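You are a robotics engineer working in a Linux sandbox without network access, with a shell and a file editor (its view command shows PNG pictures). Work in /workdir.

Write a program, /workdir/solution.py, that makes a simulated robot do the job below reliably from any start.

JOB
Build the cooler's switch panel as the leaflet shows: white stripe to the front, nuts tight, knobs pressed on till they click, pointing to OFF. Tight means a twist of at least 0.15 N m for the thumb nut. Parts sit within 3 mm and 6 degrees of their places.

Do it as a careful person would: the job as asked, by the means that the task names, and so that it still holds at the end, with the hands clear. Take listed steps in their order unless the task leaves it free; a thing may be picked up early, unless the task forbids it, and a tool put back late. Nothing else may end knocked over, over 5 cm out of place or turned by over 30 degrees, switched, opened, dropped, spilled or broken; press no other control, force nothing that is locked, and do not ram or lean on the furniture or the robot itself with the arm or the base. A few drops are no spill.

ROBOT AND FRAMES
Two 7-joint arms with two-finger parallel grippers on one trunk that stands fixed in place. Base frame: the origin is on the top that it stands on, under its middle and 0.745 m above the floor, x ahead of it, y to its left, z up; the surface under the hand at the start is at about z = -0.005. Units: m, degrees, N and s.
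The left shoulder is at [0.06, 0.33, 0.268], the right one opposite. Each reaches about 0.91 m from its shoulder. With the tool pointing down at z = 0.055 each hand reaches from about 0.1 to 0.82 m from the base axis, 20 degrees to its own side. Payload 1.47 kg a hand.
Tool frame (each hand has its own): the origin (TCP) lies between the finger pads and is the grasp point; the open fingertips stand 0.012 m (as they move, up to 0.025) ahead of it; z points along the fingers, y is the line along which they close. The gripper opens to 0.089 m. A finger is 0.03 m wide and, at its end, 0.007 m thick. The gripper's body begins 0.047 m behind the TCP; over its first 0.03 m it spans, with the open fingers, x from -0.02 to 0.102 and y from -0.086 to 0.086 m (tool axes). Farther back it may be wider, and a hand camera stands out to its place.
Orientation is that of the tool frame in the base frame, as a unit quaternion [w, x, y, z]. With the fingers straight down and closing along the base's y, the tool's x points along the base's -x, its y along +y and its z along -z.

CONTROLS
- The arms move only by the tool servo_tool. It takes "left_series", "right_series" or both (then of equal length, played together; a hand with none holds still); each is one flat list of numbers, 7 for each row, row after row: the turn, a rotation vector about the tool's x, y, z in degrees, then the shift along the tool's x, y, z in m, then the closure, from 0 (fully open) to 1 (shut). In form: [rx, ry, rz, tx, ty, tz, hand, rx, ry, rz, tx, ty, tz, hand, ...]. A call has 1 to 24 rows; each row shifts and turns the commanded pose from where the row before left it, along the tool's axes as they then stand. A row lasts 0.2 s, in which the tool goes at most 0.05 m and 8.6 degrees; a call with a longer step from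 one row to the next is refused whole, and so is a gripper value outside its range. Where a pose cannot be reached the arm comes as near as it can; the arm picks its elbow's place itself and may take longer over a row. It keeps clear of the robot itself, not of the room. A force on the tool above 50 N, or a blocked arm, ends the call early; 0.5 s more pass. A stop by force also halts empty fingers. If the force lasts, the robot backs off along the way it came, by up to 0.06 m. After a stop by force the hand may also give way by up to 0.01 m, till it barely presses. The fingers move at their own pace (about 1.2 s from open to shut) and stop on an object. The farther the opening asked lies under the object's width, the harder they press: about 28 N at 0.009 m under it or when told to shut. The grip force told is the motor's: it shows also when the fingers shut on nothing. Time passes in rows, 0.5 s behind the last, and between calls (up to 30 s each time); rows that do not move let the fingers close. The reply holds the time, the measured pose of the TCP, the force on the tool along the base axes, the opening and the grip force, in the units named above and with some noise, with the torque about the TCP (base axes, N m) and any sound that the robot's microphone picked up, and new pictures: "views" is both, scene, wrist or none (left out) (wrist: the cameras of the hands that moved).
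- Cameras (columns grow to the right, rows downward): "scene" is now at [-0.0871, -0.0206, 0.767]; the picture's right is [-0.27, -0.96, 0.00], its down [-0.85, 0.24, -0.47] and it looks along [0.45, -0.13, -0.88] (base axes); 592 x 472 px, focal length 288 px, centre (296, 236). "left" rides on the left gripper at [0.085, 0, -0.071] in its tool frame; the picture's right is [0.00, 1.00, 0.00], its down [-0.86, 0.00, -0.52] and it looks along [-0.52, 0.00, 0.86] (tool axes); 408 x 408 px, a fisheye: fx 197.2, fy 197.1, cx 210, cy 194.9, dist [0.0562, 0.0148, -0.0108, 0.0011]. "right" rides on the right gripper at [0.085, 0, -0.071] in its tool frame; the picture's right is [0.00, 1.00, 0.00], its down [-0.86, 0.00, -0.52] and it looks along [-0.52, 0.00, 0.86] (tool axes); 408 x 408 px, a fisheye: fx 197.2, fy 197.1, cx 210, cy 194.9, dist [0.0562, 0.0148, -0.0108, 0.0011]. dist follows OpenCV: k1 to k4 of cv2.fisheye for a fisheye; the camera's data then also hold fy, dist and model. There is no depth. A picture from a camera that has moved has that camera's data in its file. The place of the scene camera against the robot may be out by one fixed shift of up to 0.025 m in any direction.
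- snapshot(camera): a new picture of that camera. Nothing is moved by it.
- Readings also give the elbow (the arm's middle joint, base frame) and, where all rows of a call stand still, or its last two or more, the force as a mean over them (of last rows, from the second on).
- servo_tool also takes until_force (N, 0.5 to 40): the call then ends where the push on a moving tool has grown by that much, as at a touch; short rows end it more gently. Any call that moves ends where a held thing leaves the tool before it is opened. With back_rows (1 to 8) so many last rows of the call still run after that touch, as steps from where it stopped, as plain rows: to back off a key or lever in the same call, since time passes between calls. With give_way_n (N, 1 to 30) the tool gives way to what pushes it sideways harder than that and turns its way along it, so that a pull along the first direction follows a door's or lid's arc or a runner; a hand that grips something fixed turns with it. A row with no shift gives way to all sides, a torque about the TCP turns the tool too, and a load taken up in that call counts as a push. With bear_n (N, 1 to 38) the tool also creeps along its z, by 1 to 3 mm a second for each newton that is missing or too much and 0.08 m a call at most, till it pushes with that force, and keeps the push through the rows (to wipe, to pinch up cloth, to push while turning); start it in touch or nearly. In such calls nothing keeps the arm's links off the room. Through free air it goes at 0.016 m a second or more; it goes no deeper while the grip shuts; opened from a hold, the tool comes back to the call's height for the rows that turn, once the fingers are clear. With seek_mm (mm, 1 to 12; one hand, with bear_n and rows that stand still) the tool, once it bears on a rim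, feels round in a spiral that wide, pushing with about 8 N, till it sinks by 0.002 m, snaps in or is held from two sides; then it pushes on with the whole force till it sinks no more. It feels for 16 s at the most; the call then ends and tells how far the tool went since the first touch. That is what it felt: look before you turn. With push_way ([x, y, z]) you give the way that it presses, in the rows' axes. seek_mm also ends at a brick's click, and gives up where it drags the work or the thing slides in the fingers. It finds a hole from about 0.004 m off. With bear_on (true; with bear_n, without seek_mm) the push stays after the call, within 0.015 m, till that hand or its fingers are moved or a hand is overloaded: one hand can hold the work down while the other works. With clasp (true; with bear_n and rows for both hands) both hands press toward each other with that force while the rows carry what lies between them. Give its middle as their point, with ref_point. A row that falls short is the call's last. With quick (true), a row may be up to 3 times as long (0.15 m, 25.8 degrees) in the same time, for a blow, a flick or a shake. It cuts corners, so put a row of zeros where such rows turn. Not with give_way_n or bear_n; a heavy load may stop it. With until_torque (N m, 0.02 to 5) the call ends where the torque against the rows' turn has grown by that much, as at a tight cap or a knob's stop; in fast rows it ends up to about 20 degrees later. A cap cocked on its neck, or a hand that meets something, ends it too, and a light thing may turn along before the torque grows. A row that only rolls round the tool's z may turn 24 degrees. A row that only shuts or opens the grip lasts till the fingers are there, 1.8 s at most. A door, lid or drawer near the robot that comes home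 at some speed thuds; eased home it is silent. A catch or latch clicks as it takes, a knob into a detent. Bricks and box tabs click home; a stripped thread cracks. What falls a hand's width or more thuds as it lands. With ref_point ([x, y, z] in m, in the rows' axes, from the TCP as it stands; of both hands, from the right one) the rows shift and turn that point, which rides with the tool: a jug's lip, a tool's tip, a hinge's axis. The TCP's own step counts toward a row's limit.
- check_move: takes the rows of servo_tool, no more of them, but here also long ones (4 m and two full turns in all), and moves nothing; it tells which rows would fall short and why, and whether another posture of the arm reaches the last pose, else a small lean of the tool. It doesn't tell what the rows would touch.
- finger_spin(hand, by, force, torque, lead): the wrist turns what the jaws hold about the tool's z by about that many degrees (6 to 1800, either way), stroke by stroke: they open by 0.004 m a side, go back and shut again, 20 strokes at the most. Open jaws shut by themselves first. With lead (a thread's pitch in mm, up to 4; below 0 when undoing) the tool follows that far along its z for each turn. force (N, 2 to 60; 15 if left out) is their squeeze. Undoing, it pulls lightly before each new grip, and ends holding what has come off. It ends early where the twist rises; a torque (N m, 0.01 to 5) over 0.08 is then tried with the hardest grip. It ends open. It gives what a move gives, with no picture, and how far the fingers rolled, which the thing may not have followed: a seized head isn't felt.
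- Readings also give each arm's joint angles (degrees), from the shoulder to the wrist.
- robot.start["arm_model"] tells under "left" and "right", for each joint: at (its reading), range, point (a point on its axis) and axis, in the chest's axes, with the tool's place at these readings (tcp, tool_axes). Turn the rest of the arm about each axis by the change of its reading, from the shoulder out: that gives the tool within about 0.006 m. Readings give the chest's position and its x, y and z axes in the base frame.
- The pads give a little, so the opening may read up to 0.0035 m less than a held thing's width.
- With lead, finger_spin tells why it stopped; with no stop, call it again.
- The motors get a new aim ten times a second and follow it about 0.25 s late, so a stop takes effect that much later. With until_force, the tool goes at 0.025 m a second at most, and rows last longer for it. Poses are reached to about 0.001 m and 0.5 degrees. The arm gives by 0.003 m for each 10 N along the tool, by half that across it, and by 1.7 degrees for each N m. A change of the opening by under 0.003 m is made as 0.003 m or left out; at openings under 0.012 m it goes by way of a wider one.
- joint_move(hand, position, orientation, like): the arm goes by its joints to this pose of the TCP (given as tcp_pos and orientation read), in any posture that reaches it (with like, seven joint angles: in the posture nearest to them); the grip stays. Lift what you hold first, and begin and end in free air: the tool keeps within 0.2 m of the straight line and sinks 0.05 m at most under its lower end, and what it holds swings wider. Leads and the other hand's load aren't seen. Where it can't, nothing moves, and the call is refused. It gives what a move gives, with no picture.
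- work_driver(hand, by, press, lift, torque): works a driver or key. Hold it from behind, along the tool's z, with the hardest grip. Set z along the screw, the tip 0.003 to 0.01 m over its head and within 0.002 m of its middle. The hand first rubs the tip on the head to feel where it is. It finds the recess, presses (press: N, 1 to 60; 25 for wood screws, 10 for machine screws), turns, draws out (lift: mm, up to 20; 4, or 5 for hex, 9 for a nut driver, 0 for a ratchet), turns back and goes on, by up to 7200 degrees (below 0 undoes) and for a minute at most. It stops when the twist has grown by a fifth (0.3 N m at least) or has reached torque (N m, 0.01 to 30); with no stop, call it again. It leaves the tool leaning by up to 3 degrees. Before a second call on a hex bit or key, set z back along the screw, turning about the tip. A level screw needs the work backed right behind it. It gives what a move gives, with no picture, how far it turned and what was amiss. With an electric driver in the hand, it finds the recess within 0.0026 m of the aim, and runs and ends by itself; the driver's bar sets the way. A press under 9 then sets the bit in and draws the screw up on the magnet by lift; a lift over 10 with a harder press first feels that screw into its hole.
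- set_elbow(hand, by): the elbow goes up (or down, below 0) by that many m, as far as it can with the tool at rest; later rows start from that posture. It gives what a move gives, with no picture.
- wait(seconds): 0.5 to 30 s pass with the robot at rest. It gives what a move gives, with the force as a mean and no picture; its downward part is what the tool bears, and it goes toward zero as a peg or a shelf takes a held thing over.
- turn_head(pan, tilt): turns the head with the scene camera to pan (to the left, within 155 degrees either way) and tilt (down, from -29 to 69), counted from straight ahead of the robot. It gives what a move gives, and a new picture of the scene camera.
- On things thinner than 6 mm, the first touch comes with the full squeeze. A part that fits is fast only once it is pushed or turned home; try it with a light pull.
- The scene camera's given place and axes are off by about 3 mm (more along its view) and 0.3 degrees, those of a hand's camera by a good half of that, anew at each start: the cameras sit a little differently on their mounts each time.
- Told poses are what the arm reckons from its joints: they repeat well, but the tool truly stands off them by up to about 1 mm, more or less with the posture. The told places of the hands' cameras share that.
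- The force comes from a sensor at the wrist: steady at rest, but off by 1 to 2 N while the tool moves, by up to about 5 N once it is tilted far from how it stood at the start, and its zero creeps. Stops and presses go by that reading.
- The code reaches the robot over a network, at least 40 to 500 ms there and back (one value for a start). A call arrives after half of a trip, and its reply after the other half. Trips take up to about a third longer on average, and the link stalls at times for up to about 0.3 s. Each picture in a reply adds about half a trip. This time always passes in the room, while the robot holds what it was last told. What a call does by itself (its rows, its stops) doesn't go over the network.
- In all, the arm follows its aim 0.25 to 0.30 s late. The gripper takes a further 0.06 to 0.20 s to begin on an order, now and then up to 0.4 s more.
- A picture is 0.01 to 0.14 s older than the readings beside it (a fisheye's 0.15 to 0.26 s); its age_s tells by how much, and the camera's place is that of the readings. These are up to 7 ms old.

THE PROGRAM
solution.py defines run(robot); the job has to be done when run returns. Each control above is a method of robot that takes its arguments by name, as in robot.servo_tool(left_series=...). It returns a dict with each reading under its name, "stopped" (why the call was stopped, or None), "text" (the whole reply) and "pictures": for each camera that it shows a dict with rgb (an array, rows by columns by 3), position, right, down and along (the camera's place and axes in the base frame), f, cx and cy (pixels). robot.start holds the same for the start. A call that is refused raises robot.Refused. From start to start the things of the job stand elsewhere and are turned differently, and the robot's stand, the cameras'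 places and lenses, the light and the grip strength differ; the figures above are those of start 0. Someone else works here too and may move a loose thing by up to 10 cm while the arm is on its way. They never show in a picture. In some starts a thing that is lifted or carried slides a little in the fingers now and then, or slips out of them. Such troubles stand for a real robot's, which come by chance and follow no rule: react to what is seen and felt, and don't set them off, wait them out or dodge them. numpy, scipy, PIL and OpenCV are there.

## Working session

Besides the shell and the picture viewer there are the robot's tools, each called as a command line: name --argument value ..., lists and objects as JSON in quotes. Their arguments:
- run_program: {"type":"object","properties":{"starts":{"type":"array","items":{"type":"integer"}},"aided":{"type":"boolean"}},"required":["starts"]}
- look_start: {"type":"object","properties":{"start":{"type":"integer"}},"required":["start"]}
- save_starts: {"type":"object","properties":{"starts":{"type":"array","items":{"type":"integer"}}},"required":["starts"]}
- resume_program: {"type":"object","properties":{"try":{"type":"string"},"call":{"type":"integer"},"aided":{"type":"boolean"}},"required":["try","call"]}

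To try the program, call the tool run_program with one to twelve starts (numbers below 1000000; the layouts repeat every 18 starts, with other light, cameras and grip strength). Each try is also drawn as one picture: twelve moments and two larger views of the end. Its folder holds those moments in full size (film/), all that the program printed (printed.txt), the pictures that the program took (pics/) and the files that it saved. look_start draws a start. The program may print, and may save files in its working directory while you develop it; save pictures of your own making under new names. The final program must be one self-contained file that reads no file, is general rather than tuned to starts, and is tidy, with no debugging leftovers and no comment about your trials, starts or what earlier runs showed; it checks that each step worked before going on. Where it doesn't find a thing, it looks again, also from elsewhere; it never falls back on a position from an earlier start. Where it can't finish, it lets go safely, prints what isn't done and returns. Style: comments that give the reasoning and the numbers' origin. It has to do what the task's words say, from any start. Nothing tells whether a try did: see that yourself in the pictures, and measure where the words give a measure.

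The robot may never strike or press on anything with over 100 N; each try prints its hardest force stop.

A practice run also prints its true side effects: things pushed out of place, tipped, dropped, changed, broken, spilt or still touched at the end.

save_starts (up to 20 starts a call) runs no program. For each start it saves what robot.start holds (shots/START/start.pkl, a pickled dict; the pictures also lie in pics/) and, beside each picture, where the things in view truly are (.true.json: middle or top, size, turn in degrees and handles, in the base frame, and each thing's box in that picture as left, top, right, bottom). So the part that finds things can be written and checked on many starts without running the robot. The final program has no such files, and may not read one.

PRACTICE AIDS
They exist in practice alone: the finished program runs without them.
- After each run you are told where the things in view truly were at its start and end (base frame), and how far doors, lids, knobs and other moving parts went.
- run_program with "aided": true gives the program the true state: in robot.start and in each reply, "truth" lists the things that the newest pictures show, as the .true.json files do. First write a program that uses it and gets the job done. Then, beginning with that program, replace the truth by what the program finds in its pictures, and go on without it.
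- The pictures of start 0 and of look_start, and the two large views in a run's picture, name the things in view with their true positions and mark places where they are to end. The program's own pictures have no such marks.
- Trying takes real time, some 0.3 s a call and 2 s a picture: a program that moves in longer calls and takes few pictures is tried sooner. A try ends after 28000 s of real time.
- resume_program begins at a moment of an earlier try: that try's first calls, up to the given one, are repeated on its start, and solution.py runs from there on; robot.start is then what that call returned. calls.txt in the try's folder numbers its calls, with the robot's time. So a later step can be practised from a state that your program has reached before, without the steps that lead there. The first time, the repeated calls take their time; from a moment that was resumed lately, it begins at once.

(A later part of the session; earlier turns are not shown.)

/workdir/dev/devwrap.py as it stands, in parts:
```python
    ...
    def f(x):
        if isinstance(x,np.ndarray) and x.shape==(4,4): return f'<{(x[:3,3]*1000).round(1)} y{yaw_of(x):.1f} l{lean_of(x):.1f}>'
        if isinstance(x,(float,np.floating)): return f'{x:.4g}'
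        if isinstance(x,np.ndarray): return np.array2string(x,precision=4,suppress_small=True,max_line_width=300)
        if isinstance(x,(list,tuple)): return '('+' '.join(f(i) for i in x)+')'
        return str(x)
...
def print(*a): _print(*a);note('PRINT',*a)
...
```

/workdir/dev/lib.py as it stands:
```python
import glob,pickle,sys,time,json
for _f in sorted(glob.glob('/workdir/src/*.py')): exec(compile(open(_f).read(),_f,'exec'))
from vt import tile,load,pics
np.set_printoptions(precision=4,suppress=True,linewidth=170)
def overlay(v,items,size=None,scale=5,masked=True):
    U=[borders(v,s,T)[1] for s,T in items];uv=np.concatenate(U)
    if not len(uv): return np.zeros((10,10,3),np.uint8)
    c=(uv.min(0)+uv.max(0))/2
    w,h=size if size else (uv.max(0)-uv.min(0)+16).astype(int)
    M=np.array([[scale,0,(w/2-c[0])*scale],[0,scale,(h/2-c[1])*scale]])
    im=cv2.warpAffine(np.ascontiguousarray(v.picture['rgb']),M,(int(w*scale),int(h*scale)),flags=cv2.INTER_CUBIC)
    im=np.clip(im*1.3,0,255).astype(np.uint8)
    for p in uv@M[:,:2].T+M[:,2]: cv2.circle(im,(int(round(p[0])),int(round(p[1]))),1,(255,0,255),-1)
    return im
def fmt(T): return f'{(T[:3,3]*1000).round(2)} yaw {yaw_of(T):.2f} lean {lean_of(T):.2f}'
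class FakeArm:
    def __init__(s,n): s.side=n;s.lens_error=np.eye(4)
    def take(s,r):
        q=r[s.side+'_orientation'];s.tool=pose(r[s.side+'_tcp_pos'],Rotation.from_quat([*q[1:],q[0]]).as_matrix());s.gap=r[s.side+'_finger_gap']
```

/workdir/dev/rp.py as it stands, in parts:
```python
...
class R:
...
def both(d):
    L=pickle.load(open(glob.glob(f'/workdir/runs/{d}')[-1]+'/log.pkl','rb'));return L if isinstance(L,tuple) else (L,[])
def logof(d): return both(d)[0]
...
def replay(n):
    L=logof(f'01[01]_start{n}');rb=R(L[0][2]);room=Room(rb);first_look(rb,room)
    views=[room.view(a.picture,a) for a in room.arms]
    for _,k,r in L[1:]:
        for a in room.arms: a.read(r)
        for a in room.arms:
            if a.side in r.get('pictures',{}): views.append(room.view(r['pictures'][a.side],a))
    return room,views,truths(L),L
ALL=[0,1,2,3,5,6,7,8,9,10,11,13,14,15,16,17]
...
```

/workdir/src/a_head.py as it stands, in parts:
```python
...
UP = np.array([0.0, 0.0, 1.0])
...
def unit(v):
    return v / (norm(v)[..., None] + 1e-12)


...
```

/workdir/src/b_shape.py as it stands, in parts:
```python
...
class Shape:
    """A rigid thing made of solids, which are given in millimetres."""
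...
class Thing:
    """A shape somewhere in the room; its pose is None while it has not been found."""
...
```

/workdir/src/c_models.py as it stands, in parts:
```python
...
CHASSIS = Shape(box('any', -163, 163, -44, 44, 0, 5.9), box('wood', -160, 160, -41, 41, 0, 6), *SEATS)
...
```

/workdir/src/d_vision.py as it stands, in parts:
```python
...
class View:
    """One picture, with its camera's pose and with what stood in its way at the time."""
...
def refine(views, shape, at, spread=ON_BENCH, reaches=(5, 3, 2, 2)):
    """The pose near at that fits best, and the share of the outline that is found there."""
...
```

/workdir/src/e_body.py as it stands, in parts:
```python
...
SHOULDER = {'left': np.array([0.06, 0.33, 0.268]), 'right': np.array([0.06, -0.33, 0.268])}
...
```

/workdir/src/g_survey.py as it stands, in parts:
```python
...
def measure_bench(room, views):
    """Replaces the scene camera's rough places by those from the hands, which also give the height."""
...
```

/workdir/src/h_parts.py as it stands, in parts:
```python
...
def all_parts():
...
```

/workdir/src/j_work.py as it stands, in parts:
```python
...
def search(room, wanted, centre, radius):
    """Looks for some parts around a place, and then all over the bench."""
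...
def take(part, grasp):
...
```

```bash
cd /workdir; grep -vE "\] (move|cand|sweep|found)" runs/012_start0/notes.txt | cut -c1-170 | sed 's/  */ /g' | sed -E 's/([0-9]\.[0-9]{2})[0-9]+/\1/g' | grep -v " load " | head -190
```

```text
[46/37#23] chassis <[ 351.3 -242.1 -7. ] y-42.7 l0.0> 0.90
[46/39#23] lens [-1.56 -0.35 -1.27 0.01 0.19 -0.11] [-0.27 -0.48 -0.54 -0.16 0.08 -0.19] <[ 351.1 -242.3 -6.3] y-42.6 l0.0>
[46/39#23] leaflet <[480.2 -30.3 -6.3] y-43.5 l30.0> (0.00 0.34)
[46/60#23] PLAN yellow switch left 71.22 True <[ 0. 0. 34.9] y-90.0 l180.0> [ 62. -6. 3. 144. 0. 42. 75.] [ 62. 62. -2. 41. 1. 77. -72.]
[76/77#30] measure yellow switch 2 0.64 0.79 <[217.7 -20.7 -5.9] y99.3 l0.0> 1.20 0.32 T[1.4 -0.7 0.9 y0.7 l0]
[83/81#34] grip yellow switch 0.02 [ 0.06 0.45 -0.12] [-0.3 -0.1 0. ]
[98/97#43] seat 2 0.85 <[-1. -1. -0.1] y0.0 l0.0>
[107/105#50] settled [-0.37 -0.06 1.12] 0.13 0.06 [ 0.1 0.1 -0.3]
[109/107#51] touch 3 [-0.14 -0.40 -0.17] -0.08 [0.1 0.3 1. ]
[112/109#53] released yellow switch 0.65 <[72.6 -1. 11.2] y-0.5 l0.2> T[1.1 0.1 1.3 y0.5 l0]
[112/109#53] PLAN black switch left 87.3 True <[ 0. 0. 34.9] y-90.0 l180.0> [ 68. -20. 4. 157. 2. 42. 71.] [ 61. 40. 3. 79. -3. 61. -68.]
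[122/116#59] measure black switch 2 0.61 0.79 <[159.9 31.9 -6.5] y90.3 l0.0> 1.02 0.79 T[1.2 -0.8 1.5 y0.7 l0]
[130/120#63] grip black switch 0.02 [-0.21 -0.24 -0.18] [0. 0.1 0.5]
[143/135#71] seat 2 0.91 <[ 0.2 0.7 -0.4] y0.1 l0.0>
[152/143#78] settled [ 0.38 0.03 -0.54] 0.10 -0.10 [ 0. -0.1 -0.2]
[154/145#79] touch 3 [ 0.34 -0.60 -0.34] -0.10 [-0.1 -0.4 0.4]
[158/147#81] released black switch 0.35 <[ 0.2 -0.8 11.3] y0.4 l0.0> T[0.7 -0.4 1.6 y0.4 l0]
[158/147#81] PLAN blue switch left 51.37 True <[ 0. 0. 35.1] y-0.0 l180.0> [ 96. 8. -5. 128. 1. 44. 53.] [ 64. 27. 2. 100. -1. 53. 24.]
[170/156#89] measure blue switch 2 0.62 0.84 <[ 54.2 -132. -6.5] y-37.8 l0.0> 1.14 0.92 T[0.3 -0.3 1.5 y-0.2 l0]
[177/160#93] grip blue switch 0.02 [-0.55 -0.92 0.32] [ 0.3 -0.4 0.4]
[190/174#102] seat 2 0.91 <[ 0. -0.1 -0.4] y-0.1 l0.0>
[193/177#105] settled [-0.05 -0.12 -0.05 ] 0.26 -0.07 [-0.1 -0.3 0. ]
[196/180#106] touch 3 [ 0.58 -0.16 -0.65 ] -0.07 [ 0. -0.3 0.3]
[199/183#108] released blue switch 0.33 <[-70.8 -0. 11.7] y1.1 l0.1> T[0.5 -0.4 1.6 y-0.5 l0]
[199/183#108] PLAN fuse holder left 147.9 True <[ 0. 0. 40.1] y-150.0 l180.0> [ 95. -11. -16. 149. -4. 42. -67.] [61. 48. 1. 65. -1. 67. 20.]
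[210/190#115] measure fuse holder 2 0.80 0.97 <[124.8 -22.6 -6.5] y0.0 l0.0> 0.46 0 T[0.2 -0.4 1.5 y-141.0 l0]
[217/195#119] grip fuse holder 0.01 [ 0.54 -0.65 -0.00] [ 0. -0.2 0.1]
[231/212#128] seat 2 0.88 <[ 0. -0.3 0.3] y-0.1 l0.0>
[239/222#135] settled [-0.23 0.55 0.05] 0.29 0.14 [ 0.1 -0.3 0.3]
[242/225#136] touch 3 [ 0.47 0.29 -0.34] 0.14 [ 0.3 -0.4 0.6]
[245/228#138] released fuse holder 0.25 <[33.2 0.3 11.3] y149.9 l0.1> T[1.3 0.3 1.7 y-139.2 l0]
[245/228#138] PLAN pilot lamp left 70.87 True <[ 0. 0. 39.6] y-60.0 l180.0> [ 88. 2. -9. 136. 0. 43. 19.] [68. 33. -4. 91. 3. 57. 20.]
[254/234#144] measure pilot lamp 2 0.85 0.98 <[138.7 -87.6 -6.6] y0.0 l0.0> 0.78 0 T[0.3 -0.4 1.6 y14.0 l0]
[260/239#148] grip pilot lamp 0.01 [ 0.06 -0.90 1.14] [-0.1 -0.1 0.3]
[272/255#156] seat 2 0.87 <[-0.1 -0.1 -0.2] y0.1 l0.0>
[276/259#159] settled [-0.14 -0.17 0.69] 0.27 0.10 [ 0.2 -0.5 0.2]
[278/263#160] touch 3 [ 0.27 -0.02 -0.40] -0.04 [-0.2 -0.4 0.6]
[281/266#162] released pilot lamp 0.40 <[-35.3 0.4 11.4] y60.0 l0.3> T[0.4 0.2 1.8 y14.6 l0]
[281/266#162] PLAN capacitor right 124.7 True <[ 0. 0. 36.5] y-0.0 l180.0> [ 64. 27. 6. 101. -3. 53. -100.] [ 37. -32. 1. 166. 1. 46. -100.]
[299/279#171] measure capacitor 2 0.08 0.16 <[287.9 210. -6.3] y-157.4 l0.0> 21.42 31.72 T[-24.9 -6.0 1.3 y171.4 l0]
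[318/295#183] PLAN capacitor right 114.8 True <[ 0. 0. 36.5] y-0.0 l180.0> [ 68. 26. 2. 101. -1. 52. 56.] [ 37. -32. 1. 166. 1. 46. 80.]
[331/304#190] measure capacitor 2 0.24 0.67 <[263.5 204.3 -6.1] y14.9 l0.0> 0.34 1.14 T[-0.5 -0.3 1.1 y-0.9 l0]
[338/309#194] grip capacitor 0.03 [-0.38 -0.22 0.11 ] [-0.3 -0.5 0.2]
[353/326#204] seat 2 0.95 <[1.1 0.9 0.4] y-0.0 l0.0>
[361/335#211] settled [ 0.43 -0.32 -0.10] 0.24 -0.07 [-0.2 -0.1 0. ]
[363/337#212] touch 3 [ 0.14 -0.19 -6.60] -0.18 [-0.2 -0.6 -0.1]
[367/341#213] touch 8 [ 0.45 -0.75 -0.80] -0.18 [-0.2 -0.5 0.4]
[370/344#215] released capacitor 0.81 <[-109.5 1.9 11.8] y-0.4 l0.2> T[-0.2 0.5 0.9 y-0.5 l0]
[370/344#215] PLAN face plate left 9.99 True <[ 0. 0. 30.4] y-0.0 l180.0> [ 51. 23. 0. 106. -0. 51. 4.] [64. 40. -1. 79. 1. 61. 20.]
[382/352#221] seat 2 0.81 <[-0.5 -0.3 -0.7] y-0.1 l0.0>
[391/358#227] measure face plate 2 0.52 0.84 <[ 409.3 -100.9 -6.9] y-46.9 l0.0> 1.34 0.01 T[0.8 0.0 1.9 y-0.1 l0]
[398/364#231] grip face plate 0.05 [-0.45 0.14 0.62 ] [-0.1 -0.2 0. ]
[414/385#242] settled [ 0.31 -0.66 0.16] 0.39 0.15 [-0.1 -0.1 -1. ]
[419/391#243] touch 3 [ 0.16 -0.53 -0.63] 0.15 [ 0. -0.5 0.2]
[422/394#245] released face plate 0.63 <[ 0.4 0.6 11.6] y0.1 l0.3> T[1.9 -0.9 1.8 y-0.1 l0]
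[422/394#245] PLAN thumb nut right 108.8 True <[ 0. 0. 29.2] y-0.0 l180.0> [ 6. 9. 2. 127. -0. 45. 8.] [ 43. -33. 1. 166. 0. 47. -4.]
[434/402#252] measure thumb nut 2 0.56 0.77 <[ 522.7 -267.4 -6.7] y0.0 l0.0> 0.49 0 T[0.3 -0.6 1.7 y109.0 l0]
[442/407#256] grip thumb nut 0.02 [-0.49 0.11 -0.04] [-0.1 -0.3 0.1]
[454/425#265] pin 2 0.83 [-136.64 0.92 37. ]
[456/428#268] settled [0.02 0.11 0.36] 0.42 -0.41 [-0.4 -0.4 0.3]
[458/430#269] touch 3 [ 0.09 0.18 -17.03] -0.41 [ 0.1 -0.2 0. ]
[463/438#270] touch 8 [-0.12 0.24 -6.73] -0.30 [-0.8 -0.8 0.9]
[463/438#270] stroke 160 180 [ 42.2 -22.5 1.6 169.9 1. 32.5 -4.8]
[465/443#271] turn 160 0.02 [ 0.9 0.3 -0.5] <[ 250.8 -149.8 65.1] y-112.6 l179.9> 0.02 [ 14.2 -25.8 35.5 168.8 25.9 35.6 137.9] None
[473/453#275] turn 340 -0.01 [ 0.3 0.8 -0.6] <[ 250.3 -149.6 65.1] y-112.6 l179.9> 0.02 [ 15.1 -25.6 34.6 168.8 25.1 35.5 138.6] None
[482/465#279] turn 520 -0.03 [ 0.9 0.6 -0.5] <[ 250.7 -149.2 65.2] y-112.4 l179.8> 0.02 [ 14.3 -25.7 35.4 168.7 25.8 35.6 137.9] None
[491/475#283] turn 700 0.02 [ 0.1 0.4 -0.3] <[ 250.5 -149.8 65.1] y-112.6 l179.9> 0.02 [ 15.3 -25.6 34.3 168.9 24.9 35.4 138.7] None
[499/486#287] turn 880 -0.02 [ 0.9 -0.1 -0.5] <[ 250.5 -149.1 65.4] y-112.4 l179.8> 0.02 [ 14.8 -25.7 34.9 168.8 25.4 35.5 138.2] None
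[508/499#291] turn 1060 -0.02 [ 1.2 0. -0.6] <[ 250.9 -149. 65.3] y-112.8 l179.8> 0.02 [ 14.3 -25.8 35.6 168.8 25.9 35.4 138.3] None
[517/509#295] turn 1240 -0.01 [ 0.2 0.9 -1. ] <[ 250.8 -149.6 64.9] y-112.4 l179.9> 0.02 [ 14.9 -25.6 34.7 168.8 25.1 35.4 138.5] None
[524/518#299] turn 1420 0 [ 0.9 0.3 -0.5] <[ 250.6 -149.1 65. ] y-112.8 l179.9> 0.02 [ 14.2 -25.9 35.7 168.9 26.2 35.5 138.2] None
[532/530#303] turn 1600 0.02 [ 0.7 0.6 -0.9] <[ 250.7 -149.3 64.9] y-112.8 l180.0> 0.02 [ 14.5 -25.8 35.2 168.9 25.7 35.4 138.3] None
[541/545#307] turn 1780 -0.02 [ 0.9 0.2 -0.7] <[ 250.7 -149. 65. ] y-112.6 l179.7> 0.02 [ 15.3 -25.5 34.3 168.8 25. 35.4 138.6] None
[551/560#311] turn 1960 -0.02 [ 0.7 0.5 -0.9] <[ 250.8 -148.9 65.3] y-112.4 l179.9> 0.02 [ 14.3 -25.7 35.5 168.7 25.7 35.6 138. ] None
[561/574#315] turn 2140 -0.03 [ 0.7 0.1 -1. ] <[ 250.1 -149.6 64.9] y-112.3 l179.9> 0.02 [ 15.3 -25.6 34.4 168.9 25. 35.4 138.4] None
[567/583#319] turn 2320 -0.02 [ 0.5 0.7 -1. ] <[ 250.5 -149.5 65.4] y46.8 l179.8> 0.02 [ 42.4 -22.6 1.4 170. 0.8 32.5 -3.7] stopped in row 4 (right hand): the
[568/585#320] tight 0.15 <[ 250.5 -149.3 65.4] y45.3 l179.8> 0.02
[569/587#321] tight 0.22 <[ 250.6 -149.3 65.4] y43.5 l179.8> 0.02
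[570/589#322] tight 0.23 <[ 250.6 -149.2 65.4] y41.5 l179.7> 0.02
[573/592#324] released thumb nut 0.40 <[-136.4 3. 43.6] y84.2 l0.3> T[-0.1 -0.2 -4.2 y106.5 l0]
[573/592#324] PLAN thumb nut right 36.35 True <[ 0. 0. 29.2] y-0.0 l180.0> [ -2. 12. -1. 122. 0. 46. -3.] [ -1. -5. -0. 142. -0. 43. 12.]
[585/600#331] measure thumb nut 2 0.49 0.69 <[ 548.7 -354.9 -6.4] y0.0 l0.0> 0.54 0 T[0.3 -0.1 1.4 y61.0 l0]
[592/605#335] grip thumb nut 0.02 [-0.20 0.58 -0.24 ] [-0.4 -0.4 0. ]
[604/620#343] pin 2 0.72 [136.65 -0.52 37. ]
[612/629#350] settled [-0.25 -0.17 0.66] 0.34 0.32 [-0.2 -0.3 -0.1]
[614/631#351] touch 3 [ 0.22 -0.28 -17.33] 0.32 [-0.3 -0.2 -0.1]
[618/638#352] touch 8 [ 0.27 -0.09 -6.93] 0.32 [-0.2 -0.3 0.4]
[618/639#352] stroke 145 180 [ -0.6 2.2 -0.2 145.1 -0.1 32.6 12.3]
[621/643#353] turn 145 -0.02 [ 0.5 -0.6 -0.4] <[ 451.2 -335.5 65.5] y-157.7 l179.9> 0.02 [ 3.4 2.5 -4.1 144.7 0.2 32.9 156.8] None
[629/653#357] turn 325 0.02 [-0.9 1. -0.6] <[ 450.5 -335.6 65.5] y-158.1 l179.8> 0.02 [ 3.4 2.4 -4.2 144.9 0.4 32.8 156.9] None
[636/664#361] turn 505 -0.01 [ 2.1 0.1 -0.2] <[ 450.9 -335.3 65.4] y-158.1 l179.8> 0.02 [ 3.6 2.4 -4.4 145. 0.5 32.6 156.9] None
[644/674#365] turn 685 -0.01 [0. 0.4 0.2] <[ 450.3 -335.5 65.5] y-157.7 l179.7> 0.02 [ 3.7 2.4 -4.5 144.9 0. 32.8 157.1] None
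[651/684#369] turn 865 0.02 [ 1.3 -0.8 -0.4] <[ 450.3 -335.3 65.2] y-158.1 l179.8> 0.02 [ 3.6 2.4 -4.3 145. 0. 32.6 157.3] None
[660/693#373] turn 1045 0.01 [ 0.7 0. -0.2] <[ 450.4 -335.5 65.4] y-157.7 l179.9> 0.02 [ 3.7 2.3 -4.5 145. 0.2 32.6 157. ] None
[667/703#377] turn 1225 0.02 [ 0.3 0. -0.2] <[ 450.2 -335.4 65.4] y-158.0 l179.9> 0.02 [ 3.8 2.3 -4.6 145.1 0.4 32.6 156.9] None
[674/713#381] turn 1405 -0.02 [ 0.3 0.1 -0.3] <[ 450.2 -335.5 65.4] y-158.2 l179.8> 0.02 [ 3.9 2.4 -4.7 144.9 0.3 32.9 157.2] None
[682/724#385] turn 1585 0.02 [ 0.4 0. -0.3] <[ 450.2 -335.6 65.3] y-158.1 l179.9> 0.02 [ 4. 2.3 -4.8 145.1 0.3 32.6 157. ] None
[692/740#389] turn 1765 -0.02 [ 0.3 -0.1 -0.2] <[ 450.6 -335.4 65.6] y-158.0 l179.9> 0.02 [ 4.1 2.3 -4.9 145. 0.5 32.6 156.8] None
[701/756#393] turn 1945 -0.02 [ 0.7 0.4 -0.6] <[ 450. -335.6 65.4] y-157.9 l180.0> 0.02 [ 4.1 2.2 -4.9 145.1 0.3 32.6 156.9] None
[711/771#397] turn 2125 -0.02 [ 0.2 0.2 -0.3] <[ 450.7 -335.3 65.9] y-158.0 l179.8> 0.02 [ 3.9 2.3 -4.6 144.9 0. 32.9 157.3] None
[718/780#401] turn 2305 -0.09 [-0.1 0.4 -0.1] <[ 450.7 -335.5 65.2] y-12.6 l179.8> 0.02 [ -0.1 2.3 -0.7 145.1 0.2 32.5 11.7] stopped in row 6 (right hand): the
[719/782#402] tight 0.15 <[ 450.7 -335.5 65.2] y-14.3 l179.8> 0.02
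[720/784#403] tight 0.14 <[ 450.6 -335.5 65.2] y-16.1 l179.8> 0.02
[721/786#404] tight 0.14 <[ 450.6 -335.6 65.2] y-18.2 l179.8> 0.02
[722/788#405] tight 0.12 <[ 450.6 -335.6 65.2] y-20.0 l179.8> 0.02
[723/790#406] tight 0.11 <[ 450.6 -335.6 65.2] y-22.1 l179.8> 0.02
[724/791#407] tight 0.09 <[ 450.6 -335.6 65.2] y-24.5 l179.8> 0.02
[725/793#408] tight 0.1 <[ 450.6 -335.6 65.2] y-26.3 l179.9> 0.02
[726/796#409] tight 0.12 <[ 450.6 -335.6 65.2] y-28.4 l179.9> 0.02
[727/798#410] tight 0.15 <[ 450.6 -335.6 65.2] y-30.2 l179.9> 0.02
[728/800#411] tight 0.17 <[ 450.6 -335.5 65.2] y-32.0 l179.9> 0.02
[729/802#412] tight 0.19 <[ 450.6 -335.5 65.2] y-34.1 l179.9> 0.02
[730/804#413] tight 0.19 <[ 450.5 -335.5 65.2] y-35.9 l179.9> 0.02
[733/808#415] released thumb nut 0.59 <[1.38e+02 1.00e-01 4.32e+01] y6.9 l0.1> T[-0.7 0.6 -3.8 y76.9 l0]
[733/809#415] PLAN pointer knob right 99.39 True <[ 0. 0. 27.8] y15.0 l180.0> [-19. -4. 5. 143. 1. 42. 59.] [ 27. -30. 3. 164. 2. 46. 56.]
[742/816#421] measure pointer knob 2 0.75 0.95 <[ 439.2 -428.8 -6.7] y-89.0 l0.0> 0.39 0 T[-0.2 -0.2 1.7 y-1.0 l0]
[750/822#425] grip pointer knob 0.03 [-0.85 0.52 -1.27] [-0.1 -0.1 0.1]
[762/839#433] pin 2 0.64 [-71.59 0.30 38. ]
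[771/850#440] settled [0.18 0.00 0.41] 0.27 -0.22 [ 0. -0.2 -0.3]
[772/852#441] touch 3 [ 0.47 -0.71 -11.78] -0.22 [-0.3 0.1 0. ]
[777/860#442] touch 8 [ 0.39 -0.44 -3.88] -0.22 [-0.2 -0.3 0.5]
[778/862#443] press False [-0.9 1. 3.7] <[ 298.5 -193.2 63.3] y-27.5 l180.0>
[779/865#444] press False [-0.7 -0.6 6.4] <[ 298.6 -192.6 63.3] y-27.5 l179.8>
[780/867#445] press False [-1.8 -0.7 8.7] <[ 298.6 -192.6 63.2] y-27.5 l180.0>
[781/869#446] press False [-3.7 -1.8 14.6] <[ 298.7 -192.5 63.1] y-27.5 l179.9>
[782/871#447] press False [-3.1 -3.4 16.7] <[ 298.6 -192.4 63. ] y-27.5 l179.9>
[783/874#448] press False [-4.7 -2.7 21.4] <[ 298.5 -192. 63.3] y-27.5 l179.8>
[784/876#449] press True [-3.6 -1.4 20.7] <[ 298.3 -192.6 62.4] y-27.5 l179.8>
[788/883#452] released pointer knob 0.95 <[-71.9 0.4 40.8] y0.2 l0.2> T[-0.3 0.7 1.7 y-0.5 l0]
[788/883#452] PLAN pointer knob right 76.79 True <[ 0. 0. 27.8] y15.0 l180.0> [-28. 12. 4. 122. -1. 46. 55.] [ 16. -23. 1. 159. 1. 44. 44.]
[798/891#458] measure pointer knob 2 0.70 0.91 <[ 505.3 -526.8 -6.6] y-92.0 l0.0> 0.38 1 T[-0.3 -0.2 1.6 y-1.0 l0]
[806/896#462] grip pointer knob 0.03 [-0.22 -0.44 -0.01] [-0.5 0.1 0.1]
[819/915#470] pin 2 0.48 [ 0.60 -0.21 38. ]
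[827/926#477] settled [-0.01 0.68 0.06] 0.19 0.10 [-0.2 -0.2 -0.2]
[829/929#478] touch 3 [ 0.15 0.36 -12.53] 0.10 [-0.4 0.1 0.3]
[833/938#479] touch 8 [-0.16 -0.02 -4.23] 0.10 [-0.6 -0.1 1. ]
[837/944#483] settled [ 0.15 -0.05 -0.23] 0.37 -0.11 [-0.1 0.1 -0.3]
[839/946#484] touch 3 [ 0.27 -0.68 -13.53] -0.11 [-0.6 -0.2 0.2]
[841/950#485] touch 8 [ 0.50 -0.23 -13.33] -0.11 [-0.8 -0.4 0.6]
[846/957#490] settled [0.09 0.02 0.16] 0.41 -0.00 [-0.4 0.1 -0.2]
[848/961#491] touch 3 [ 0.26 -0.51 -4.23] -0.11 [-0.4 -0.2 0.6]
[850/965#492] touch 8 [ 0.83 -0.92 -4.33] -0.11 [-0.6 -0.1 1.5]
[860/978#500] settled [ 0.16 0.23 -0.24] 0.11 -0.00 [-0.4 0.1 -0.1]
[861/980#501] touch 3 [ 0.65 -0.12 -12.94] -0.00 [-0.4 -0.1 0.1]
[863/985#502] touch 8 [ 0.37 -0.65 -12.14] -0.00 [-0.2 -0.1 -0.1]
[872/996#510] settled [-0.09 0.05 -0.33] 0.25 0.10 [-0.5 -0.2 -0.2]
[874/999#511] touch 3 [ -0.01 -0.66 -12.83] -0.00 [-0.7 -0.2 -0.1]
[876/1002#512] touch 8 [ 0.15 -0.97 -12.83] -0.00 [-0.9 0. -0.3]
[881/1009#517] settled [ 0.11 0.11 -0.73] 0.25 -0.11 [-0.6 -0.1 -0.2]
[882/1011#518] touch 3 [ -0.24 -0.14 -13.13] -0.11 [-0.8 0. 0.1]
[884/1015#519] touch 8 [ 0.58 -0.92 -13.43] 0.24 [-0.8 -0.2 0.8]
[888/1019#523] settled [ 0.09 0.22 -0.13] 0.11 -0.11 [-0.7 -0.1 -0.1]
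[889/1022#524] touch 3 [ -0.07 0.54 -13.73] -0.11 [-0.5 0.2 0.1]
[894/1032#525] touch 8 [ 0.27 0.13 -4.33] -0.11 [-0.6 0. 1. ]
[895/1035#526] PRINT Traceback (most recent call last):
 File "solution.py", line 1653, in run
 try: _run(_Spy(robot))
 ~~~~^^^^^^^^^^^^^
 File "solution.py", line 1615, in run
 if try_seat(room, seat):
 ~~~~~~~~^^^^^^^^^^^^
 File "solution.py", line 1588, in try_seat
 raise Trouble(f'the {part.name} does not go in')
<run_path>.Trouble: the pointer knob does not go in

[895/1035#526] end cpu 29.94
```

```bash
cd /workdir && cat > dev/n.sh <<'E'
#!/bin/bash
# usage: n.sh run pattern
grep -hE "$2" /workdir/runs/$1/notes.txt | sed 's/  */ /g; s/\[ /[/g' | sed -E 's/([0-9]\.[0-9]{3})[0-9]+/\1/g' | cut -c1-${3:-170}
E
chmod +x dev/n.sh; dev/n.sh 012_start12 " load | touch |pin|tight"; dev/n.sh 012_start5 " load c| touch |capac" | grep -v cand;  dev/n.sh 012_start15 "PLAN|measure|move" | tail -5; cd dev; python - <<'E'
from rp import *
L=logof('012_start15');print(L[-1][2]['text'],L[-2][2]['right_joint angles'])
L=logof('012_start0');print([t for t in L[415-1][2]['truth'] if 'nut' in t['name']][0])
E
```

```text
[78/76#36] load yellow switch 0.497 [-1.042 0.016 0. ] 0.026 T[0.2 -0.2 1.2 y0.2 l0]
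[80/79#37] load yellow switch 0.490 [-1.038 -0.274 0. ] 0.026 T[-0.2 -0.0 0.9 y-0.3 l1]
[84/83#39] load yellow switch 0.663 [-1.111 -0.521 0. ] 0.026 T[0.2 -0.3 0.9 y-0.4 l1]
[98/97#51] touch 3 [0.741 -0.238 -0.049] -0.058 [0.3 0.2 0.4]
[116/109#64] load black switch 0.239 [-1.551 0.184 0. ] 0.029 T[-0.5 0.3 1.7 y-0.1 l0]
[118/111#65] load black switch 0.44 [-1.869 0.279 0. ] 0.029 T[-0.8 -0.4 1.8 y-0.2 l0]
[121/115#67] load black switch 0.488 [-1.652 -0.099 0. ] 0.029 T[-0.7 -0.0 2.1 y-0.3 l0]
[132/125#75] touch 3 [0.512 0.419 0.299] -0.070 [-0.1 -0.1 0.3]
[156/141#90] load blue switch 0.440 [-1.149 0.535 0. ] 0.026 T[-0.4 -0.1 1.7 y-0.2 l0]
[158/143#91] load blue switch 0.352 [-1.276 0.128 0. ] 0.026 T[-0.2 0.2 2.1 y-0.2 l0]
[162/147#94] load blue switch 0.42 [-1.202 0.052 0. ] 0.026 T[0.0 0.1 1.6 y-0.4 l0]
[176/161#106] touch 3 [0.160 -0.384 -0.189] 0.176 [0.3 0.2 0.7]
[194/175#120] load fuse holder 0.909 [-1.477 -0.099 0. ] 0.012 T[-0.7 -0.8 1.9 y6.0 l0]
[196/177#121] load fuse holder 0.9 [-1.627 -0.298 0. ] 0.012 T[-0.4 -0.6 2.1 y6.0 l0]
[200/182#124] load fuse holder 0.6 [-1.650 -0.369 0. ] 0.012 T[0.3 -0.4 2.2 y5.9 l0]
[212/196#134] touch 3 [0.825 0.137 0.080] -0.230 [0.2 -0.2 0.7]
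[231/211#148] load pilot lamp 0.727 [-1.751 -0.290 0. ] 0.011 T[-0.4 -0.7 2.2 y133.8 l0]
[233/213#149] load pilot lamp 0.545 [-2.088 -0.088 0. ] 0.011 T[0.4 0.1 2.6 y133.8 l0]
[236/218#152] load pilot lamp 0.617 [-1.511 -0.447 0. ] 0.011 T[-0.2 -0.7 2.4 y120.6 l0]
[248/234#162] touch 3 [0.115 0.413 0.820] -0.351 [0.3 -0.1 0.9]
[267/249#176] load capacitor 0.684 [-1.154 0.024 0. ] 0.036 T[-0.2 -0.0 2.1 y-0.1 l0]
[269/251#177] load capacitor 0.916 [-1.462 0.035 0. ] 0.036 T[-0.5 0.5 2.5 y0.3 l0]
[273/256#180] load capacitor 0.491 [-1.095 0.275 0. ] 0.036 T[0.0 0.6 2.4 y0.5 l0]
[285/272#190] touch 3 [0.719 0.234 0.296] 0.279 [0.4 -0.2 0.3]
[315/297#209] load face plate 0.646 [-0.455 0.081 0. ] 0.058 T[0.6 0.4 1.3 y-0.3 l0]
[317/300#210] load face plate 0.540 [-0.625 0.000 0. ] 0.058 T[0.5 0.3 0.6 y0.2 l0]
[319/304#212] load face plate 0.687 [-0.755 0.090 0. ] 0.058 T[0.2 -0.3 0.3 y-0.1 l0]
[327/316#217] touch 3 [0.190 -0.22 -0.012] 0.069 [-0.2 0.3 0.1]
[349/333#231] load thumb nut 0.601 [-1.691 0.047 0. ] 0.021 T[0.1 -0.1 2.3 y11.3 l0]
[351/337#232] load thumb nut 1 [-1.803 0.042 0. ] 0.021 T[-0.9 0.5 2.6 y10.9 l1]
[356/344#235] load thumb nut 0.656 [-1.784 0.062 0. ] 0.021 T[-0.6 -0.5 2.1 y10.8 l1]
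[361/350#239] pin 2 0.886 [-137.646 0.089 37. ]
[370/362#247] touch 3 [0.434 -0.419 -15.573] -0.124 [0.1 -0.5 0. ]
[375/371#248] touch 8 [0.932 -0.374 -4.673] -0.024 [-0.1 0.3 0.7]
[474/502#298] tight 0.11 <[219.2 104.3 60.5] y54.7 l179.6> 0.021
[475/504#299] tight 0.12 <[219.2 104.3 60.5] y52.8 l179.7> 0.021
[475/505#300] tight 0.16 <[219.2 104.3 60.5] y50.9 l179.7> 0.021
[476/507#301] tight 0.17 <[219.2 104.3 60.5] y48.8 l179.6> 0.021
[477/509#302] tight 0.19 <[219.1 104.3 60.5] y47.0 l179.6> 0.021
[478/510#303] tight 0.2 <[219.1 104.3 60.5] y45.0 l179.6> 0.021
[479/512#304] tight 0.21 <[219.1 104.3 60.5] y43.1 l179.6> 0.021
[479/514#305] tight 0.23 <[219.1 104.4 60.5] y41.0 l179.6> 0.021
[497/529#318] load thumb nut 0.625 [-1.549 -0.030 0. ] 0.022 T[-0.7 0.4 2.1 y3.3 l0]
[499/532#319] load thumb nut 1 [-1.663 -0.012 0. ] 0.022 T[-1.4 -0.1 1.9 y3.9 l0]
[503/537#321] load thumb nut 1 [-1.722 -0.017 0. ] 0.022 T[0.5 -0.5 1.8 y3.8 l0]
[506/542#325] pin 2 0.75 [135.364 -1.715 37. ]
[516/555#333] touch 3 [0.362 0.192 -5.007] 0.392 [0.2 -0.3 0.4]
[610/690#383] tight 0.03 <[209.7 -169.7 60.1] y85.1 l180.0> 0.021
[610/692#384] tight 0.04 <[209.7 -169.7 60.1] y83.1 l180.0> 0.021
[611/694#385] tight 0.1 <[209.6 -169.7 60.1] y81.1 l180.0> 0.021
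[612/696#386] tight 0.1 <[209.6 -169.6 60.1] y79.1 l180.0> 0.021
[613/698#387] tight 0.13 <[209.5 -169.6 60.1] y77.1 l180.0> 0.021
[614/699#388] tight 0.14 <[209.4 -169.6 60.1] y75.5 l180.0> 0.021
[614/701#389] tight 0.17 <[209.3 -169.4 59.7] y73.4 l180.0> 0.021
[615/703#390] tight 0.17 <[209.2 -169.3 59.7] y71.4 l180.0> 0.021
[616/705#391] tight 0.16 <[209.3 -169.4 59.7] y69.3 l179.8> 0.021
[617/707#392] tight 0.18 <[209.3 -169.3 59.7] y67.6 l179.8> 0.021
[618/708#393] tight 0.26 <[209.7 -169.4 59.7] y65.8 l179.8> 0.021
[638/727#405] load pointer knob 0.782 [-0.593 0.087 0. ] 0.038 T[0.3 -0.7 2.0 y2.0 l0]
[60/67#30] found capacitor 0.352 <[311.6 37.8 -11.1] y6.9 l0.0>
[117/109#56] touch 3 [0.474 -0.559 -0.462] 0.104 [0.7 -0.4 0.7]
[166/149#86] touch 3 [0.319 -0.364 -0.797] -0.429 [-0.5 0.3 0.5]
[214/190#116] touch 3 [0.222 0.019 -0.218] 0.171 [0.4 -0.4 0.6]
[259/237#144] touch 3 [-0.118 0.418 -0.479] -0.249 [0.5 -0.7 0.8]
[304/285#174] touch 3 [0.601 0.590 0.164] -0.233 [0.2 0. 1.1]
[307/288#176] PLAN capacitor left 42.09 True <[0. 0. 36.5] y-0.0 l180.0> [48. -5. 2. 144. 0. 41. 56.] [70. 17. -1. 116. 1. 47. 24.]
[316/295#182] measure capacitor 2 0.259 0.636 <[311.9 37.7 -10.9] y8.6 l0.0> 0.368 1.688 T[1.1 0.3 0.9 y-0.6 l0]
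[323/299#186] grip capacitor 0.036 [-0.567 0.457 1.142] [0.3 -0.3 0.3]
[324/301#187] load capacitor 0.836 [-0.217 0.048 0. ] 0.036 T[1.0 0.7 0.9 y0.2 l0]
[327/304#188] load capacitor 0.943 [-0.477 -0.097 0. ] 0.036 T[0.5 -0.3 1.3 y-0.3 l0]
[331/309#190] load capacitor 0.607 [-0.233 -0.038 0. ] 0.036 T[0.8 -0.2 1.6 y-0.1 l0]
[348/327#202] touch 3 [-0.272 0.455 -3.195 ] 0.193 [0. 0.1 0.1]
[349/329#203] touch 8 [-0.202 0.527 -3.195 ] 0.193 [0.2 0.4 0.6]
[360/340#212] touch 3 [1.057 0.070 -11.197] 0.087 [0.3 0. 0.1]
[363/343#213] touch 8 [-1.349 0.164 -9.097] 0.087 [0.1 0.5 -0.7]
[370/351#219] touch 3 [0.467 -0.039 -3.098 ] -0.061 [0.6 -0.5 0.2]
[372/353#220] touch 8 [0.467 -0.039 -3.098 ] -0.061 [0.1 -0.3 0.5]
[379/360#226] touch 3 [0.073 0.015 -9.595 ] 0.299 [0.1 0.1 -0.1]
[381/363#227] touch 8 [-0.206 -0.131 -9.295 ] 0.299 [0.3 0.6 -0.1]
[392/373#236] touch 3 [-0.118 0.409 -9.196] -0.061 [0. 0. 0.2]
[396/377#237] touch 8 [-0.47 0.331 -2.996] -0.061 [0.3 0.1 0.6]
[407/389#246] touch 3 [0.739 0.721 -11.090] -0.274 [0.2 -0.4 0.3]
[409/392#247] touch 8 [0.603 0.435 -11.090] -0.274 [0.1 -0.7 0.5]
[421/403#256] touch 3 [0.898 0.721 -3.099] 0.044 [0.4 -0.3 0.6]
[423/406#257] touch 8 [0.540 0.926 -3.099] 0.044 [0.6 -0.2 0.8]
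<run_path>.Trouble: the capacitor does not go in
[80/84#37] move left [0.296 0.281 0.580] [12. -22. 0. 75. 0. 127. -148.] off 0.5
[82/87#38] move right [0.281 -0.018 0.108] [50. -5. 5. 145. 1. 41. -30.] off 2.1
[101/106#53] PLAN black switch right 306.4 False <[-6.5 0. 35.8] y180.0 l165.0> [68. 49. 10. 69. 6. 55. 120.] [85. 12. -9. 121. -0. 62. -8.]
[107/109#55] move right [0.207 0.360 0.108] [68. 49. 10. 69. 6. 55. 120.] off 0.602
[108/110#57] measure black switch 1 0.573 0.783 <[188.5 382.7 -11.4] y130.4 l0.0> 0.580 0.686 T[-0.4 -0.0 1.4 y0.6 l0]
right hand would fall short: row 3 (row 3: the arm would meet the robot's body; short by 0.007 m and 0.0 degrees; no clear posture reaches the last pose from here; it does with the tool turned by [11.0, 10.0, 0.0] degrees about the base axes) [69.0, 48.5, 9.0, 69.0, 6.5, 54.4, 120.9]
{'name': 'thumb nut', 'centre': [0.25, -0.148, 0.039], 'size': [0.022, 0.022, 0.014], 'yaw': 148.0, 'tilt': 0, 'foot_top_z': [0.032, 0.046]}
```

```bash
cd /workdir/dev && cat > kp.py <<'E'
from rp import *
SH={p.name:p.shape for p in all_parts()};SH['chassis']=CHASSIS
PT={p.name:p for p in all_parts()}
for k in PT: PT[k].shape=SH[k]
def keeps(d):
    L,K=both(d)
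    for k in K:
        k['views']=[View(v['picture'],v['camera'],FakeArm('x'),[Thing(n,SH.get(n) or Shape(*s),p) for n,s,p in v['screens']],[Thing(n,SH[n],p) for n,p in v['neighbours']],v['centres'],v['radii']) for v in k['views']]
        c,a,r=[l for l in L[:k['call']] if l[0]=='servo_tool'][-1];k['side']='left' if 'left_series' in a else 'right';A=FakeArm(k['side']);A.take(r);k['tool']=A.tool;k['reply']=r
    return L,K
E
cat > t15.py <<'E'
from kp import *
for n in (0,5,12):
    L,K=keeps(f'012_start{n}');print(n,[l for l in open(f'../runs/012_start{n}/notes.txt') if 'lens' in l][0].strip())
    for i,k in enumerate(K):
        if k['tag']=='measure' and K[i+1]['tag']=='load' and len(k['views'])==2:
            s=SH[k['part']];at=k['at'];f,q=refine(k['views'],s,at,(.01,.01,.01,0,0,0),(2,1.5,1.5))
            g=K[i+1];v=g['views'][0];M=g['at'];m,q2=refine([v],s,M,(.01,.01,0,0,0,0),(4,2,1.5));m3,q3=refine([v],s,m,(.01,.01,.01,0,0,0),(2,1.5))
            print('  ',k['part'][:6],k['side'][0],'tri',(g['tool'][:3,:3].T@(f-at)[:3,3]*1000).round(2),'z',(f[2,3]*1000).round(1),'hand',((m-M)[:3,3]*1000).round(2),((m3-M)[:3,3]*1000).round(2))
E
python t15.py
```

```text
0 [46/39#23] lens [-1.56 -0.35 -1.27  0.01  0.19 -0.11] [-0.27 -0.48 -0.54 -0.16  0.08 -0.19] <[ 351.1 -242.3   -6.3] y-42.6 l0.0>
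   yellow l tri [ 0.02 -0.01 -0.32] z -5.6 hand [-0.06 -0.98  0.  ] [-2.08 -1.33  2.83]
   black  l tri [-0.06 -0.01  0.25] z -6.7 hand [-0.16  0.63  0.  ] [-1.92  0.97  2.38]
   blue s l tri [-0.09 -0.    0.3 ] z -6.8 hand [-0.61 -0.14  0.  ] [-2.22  0.06  2.36]
   fuse h l tri [-0.04  0.01  0.56] z -7.1 hand [-0.03 -0.81  0.  ] [-2.12 -0.2   2.31]
   pilot  l tri [-0.52  0.01  2.04] z -8.6 hand [-0.26 -0.67  0.  ] [-2.64 -0.07  2.57]
   capaci r tri [ 0.04 -0.02 -0.1 ] z -6.1 hand [-0.73 -0.19  0.  ] [-3.88 -0.79  3.38]
   face p l tri [-0.    0.01  0.01] z -6.9 hand [ 0.12 -0.15  0.  ] [ 0.74 -0.16 -0.76]
   thumb  r tri [-0.04 -0.03  0.76] z -7.5 hand [-0.66 -0.09  0.  ] [-0.93 -0.09  0.27]
   thumb  r tri [ 0.01 -0.    0.1 ] z -6.5 hand [0.09 0.06 0.  ] [-2.7   0.09  2.58]
   pointe r tri [-0.03 -0.    0.1 ] z -6.8 hand [-0.83  0.13  0.  ] [-1.34  0.15  0.67]
   pointe r tri [-0.01 -0.    0.12] z -6.7 hand [-0.71 -0.    0.  ] [-1.61  0.08  1.14]
5 [60/52#30] lens [-0.28  0.03  3.89 -0.1  -0.   -0.19] [-0.15  1.37 -2.31  0.04 -0.15  0.07] <[ 329.4 -226.8  -11.1] y-43.9 l0.0>
   yellow l tri [ 0.    0.01 -0.  ] z -11.3 hand [0.66 1.39 0.  ] [-2.16  1.5   2.3 ]
   black  r tri [-0.23  0.    0.74] z -12.1 hand [ 0.88 -0.18  0.  ] [-1.68 -0.21  2.21]
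   blue s l tri [ 0.1  -0.03 -0.47] z -10.3 hand [0.17 0.47 0.  ] [ 1.5   0.64 -1.12]
   fuse h l tri [-0.04  0.    0.66] z -12.0 hand [-0.85 -0.37  0.  ] [-3.01 -0.3   2.96]
   pilot  l tri [-0.89 -0.    2.54] z -14.1 hand [-0.56  0.79  0.  ] [-2.88 -0.06  2.56]
   capaci l tri [ 0.07  0.58 -0.24] z -10.7 hand [-0.21  0.09  0.  ] [-1.96 -0.11  1.83]
12 [48/43#25] lens [ 0.16  0.43  1.77 -0.01 -0.07  0.03] [-1.37  0.1   3.34  0.32 -0.16 -0.12] <[215.2 -32.  -11. ] y-91.6 l0.0>
   yellow l tri [ 0.08 -0.01 -0.76] z -9.5 hand [-1.04 -0.04  0.  ] [-2.27 -0.01  1.74]
   black  l tri [ 0.02  0.01 -0.11] z -10.6 hand [-1.56  0.37  0.  ] [-2.38 -0.01  0.76]
   blue s r tri [ 0.12  0.   -0.65] z -10.0 hand [-1.16  0.56  0.  ] [-2.66  0.79  2.02]
   fuse h r tri [ 0.02 -0.   -0.05] z -10.9 hand [-1.33 -0.53  0.  ] [-2.87  0.1   1.81]
   pilot  r tri [-0.09 -0.01  0.83] z -12.1 hand [-1.51 -0.73  0.  ] [-3.67  0.03  2.47]
   capaci r tri [ 0.01 -0.01  0.01] z -11.1 hand [-1.15  0.02  0.  ] [-3.66 -0.57  2.54]
   face p l tri [ 0.03 -0.   -0.04] z -10.3 hand [-0.43  0.08  0.  ] [-0.01  0.05 -0.61]
   thumb  r tri [-0.19  0.03  1.05] z -12.3 hand [-1.7   0.06  0.  ] [-1.36  0.06 -0.3 ]
   thumb  r tri [-0.35  0.04  1.2 ] z -12.3 hand [-1.59 -0.04  0.  ] [-1.04 -0.03 -0.48]
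```

```bash
cd /workdir/dev && cat > t16.py <<'E'
from kp import *
import re
for n in (0,12):
    L=logof(f'012_start{n}')
    for l in [l for l in open(f'../runs/012_start{n}/notes.txt') if 'settled' in l][:9]:
        c=int(re.search(r'#(\d+)',l)[1]);i=c-1
        while L[i-1][0]!='check_move': i-=1
        side='left' if 'left_series' in L[c-1][1] else 'right';A=FakeArm(side);A.take(L[c-1][2]);e=np.array([float(x) for x in re.search(r'settled \[(.*?)\]',l)[1].split()])
        tgt=A.tool[:3,3]-A.tool[:3,:3]@e/1000;u=unit((tgt-SHOULDER[side])*[1,1,0]);B=np.array([u,np.cross(UP,u)])
        print(n,side[0],' '.join(str((B@(L[j][2][side+'_tcp_pos']-tgt)*1000).round(1)) for j in [i-2,*range(i,c)]),'->',(B@(L[c][2][side+'_tcp_pos']-tgt)*1000).round(1))
E
python t16.py | sed 's/  */ /g; s/\[ /[/g; s/ \]/]/g'; cat > t17.py <<'E'
from rp import *
from multiprocessing import Pool
def one(n):
    room,views,tr,L=replay(n);measure_bench(room,views)
    dz=1000*(room.height-np.mean([t['T'][2,3] for t in tr if 'chas' not in t['name']]))
    return [[*a.lens_error[:3,3]*1000,*cv2.Rodrigues(a.lens_error[:3,:3])[0].ravel()*57.3,*(a.mount[:3,:3]@a.lens_error[:3,3]*1000),dz] for a in room.arms]
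with Pool(2) as P: R=np.concatenate(P.map(one,ALL))
print(R.mean(0).round(2),R.std(0).round(2))
E
python t17.py
```

```text
0 l [-0. -0.6] [0.5 0.8] [0.3 -0.4] [0.1 0.3] [-0.5 0.] [-0.1 0.4] -> [0.3 0.3]
0 l [-0.4 -0.8] [0.5 -0.1] [-0.3 0.3] [-0. -0.4] [-0.5 0.3] [0.1 -0.4] -> [0.7 -0.1]
0 l [0.5 -0.4] [-0.1 0.1] -> [0.5 0.4]
0 l [-0.3 -0.5] [0.5 -0.1] [-0.7 0.3] [0.1 -0.3] [0.4 0.7] [-0. -0.6] -> [0.6 -0.1]
0 l [0.4 -0.3] [-0.2 0.1] -> [0.2 0.1]
0 r [0.9 0.4] [-0.7 0.1] [-0.2 0.2] [0.5 -0.2] [-0.8 0.3] [0.4 -0.4] -> [0.2 -0.1]
0 l [0.7 -0.8] [-0.5 0.5] [-0.1 -0.6] [0.5 0.3] [-0.6 -0.4] [0.1 0.7] -> [-0. 0.6]
0 r [-0. -0.2] [0. -0.1] -> [0.1 -0.2]
0 r [-0.8 0.4] [0.6 -0.4] [-0.4 -0.4] [-0.4 0.5] [0.4 0.2] [-0.2 0.2] -> [0.3 0.2]
12 l [0.1 -0.4] [-0.7 0.3] [0.5 -0.2] [0.6 -0.1] [-1.2 0.2] [0.1 0.2] -> [0.8 -0.]
12 l [-0.1 0.] [-0.1 0.] -> [0.6 0.3]
12 r [0. -0.7] [-0.2 0.7] [-0.2 -0.2] [-1. 0.2] [0.9 -0.2] [-0. 0.7] -> [0. 0.4]
12 r [-0.3 -0.1] [0.3 -0.4] [-0.1 -0.8] [0. 0.2] -> [0.8 0.3]
12 r [-0.3 -1.] [0.2 0.5] [0.1 0.5] [0.2 -0.] -> [0.3 -0.3]
12 r [0.5 -0.5] [-0.6 -0.2] [0.2 0.6] [0.2 0.] -> [0.8 0.]
12 l [-0.7 0.2] [0.9 -0.4] [-0.1 0.1] -> [0.3 0.1]
12 r [0.1 0.5] [-0.7 0.4] [0.4 -0.6] [0.2 0.3] [-0.5 -0.8] [0.6 0.3] -> [0.5 0.3]
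12 r [-0.3 -0.2] [-0.3 -0.7] [0.1 1.] [-0.1 -0.7] [-0.3 0.5] [-0. -0.2] -> [0.4 0.1]
[-0.37  0.01  0.08  0.05  0.02 -0.04 -0.05 -0.37  0.06 -1.48] [1.19 1.24 2.17 0.09 0.14 0.14 1.46 1.19 2.03 0.51]
```

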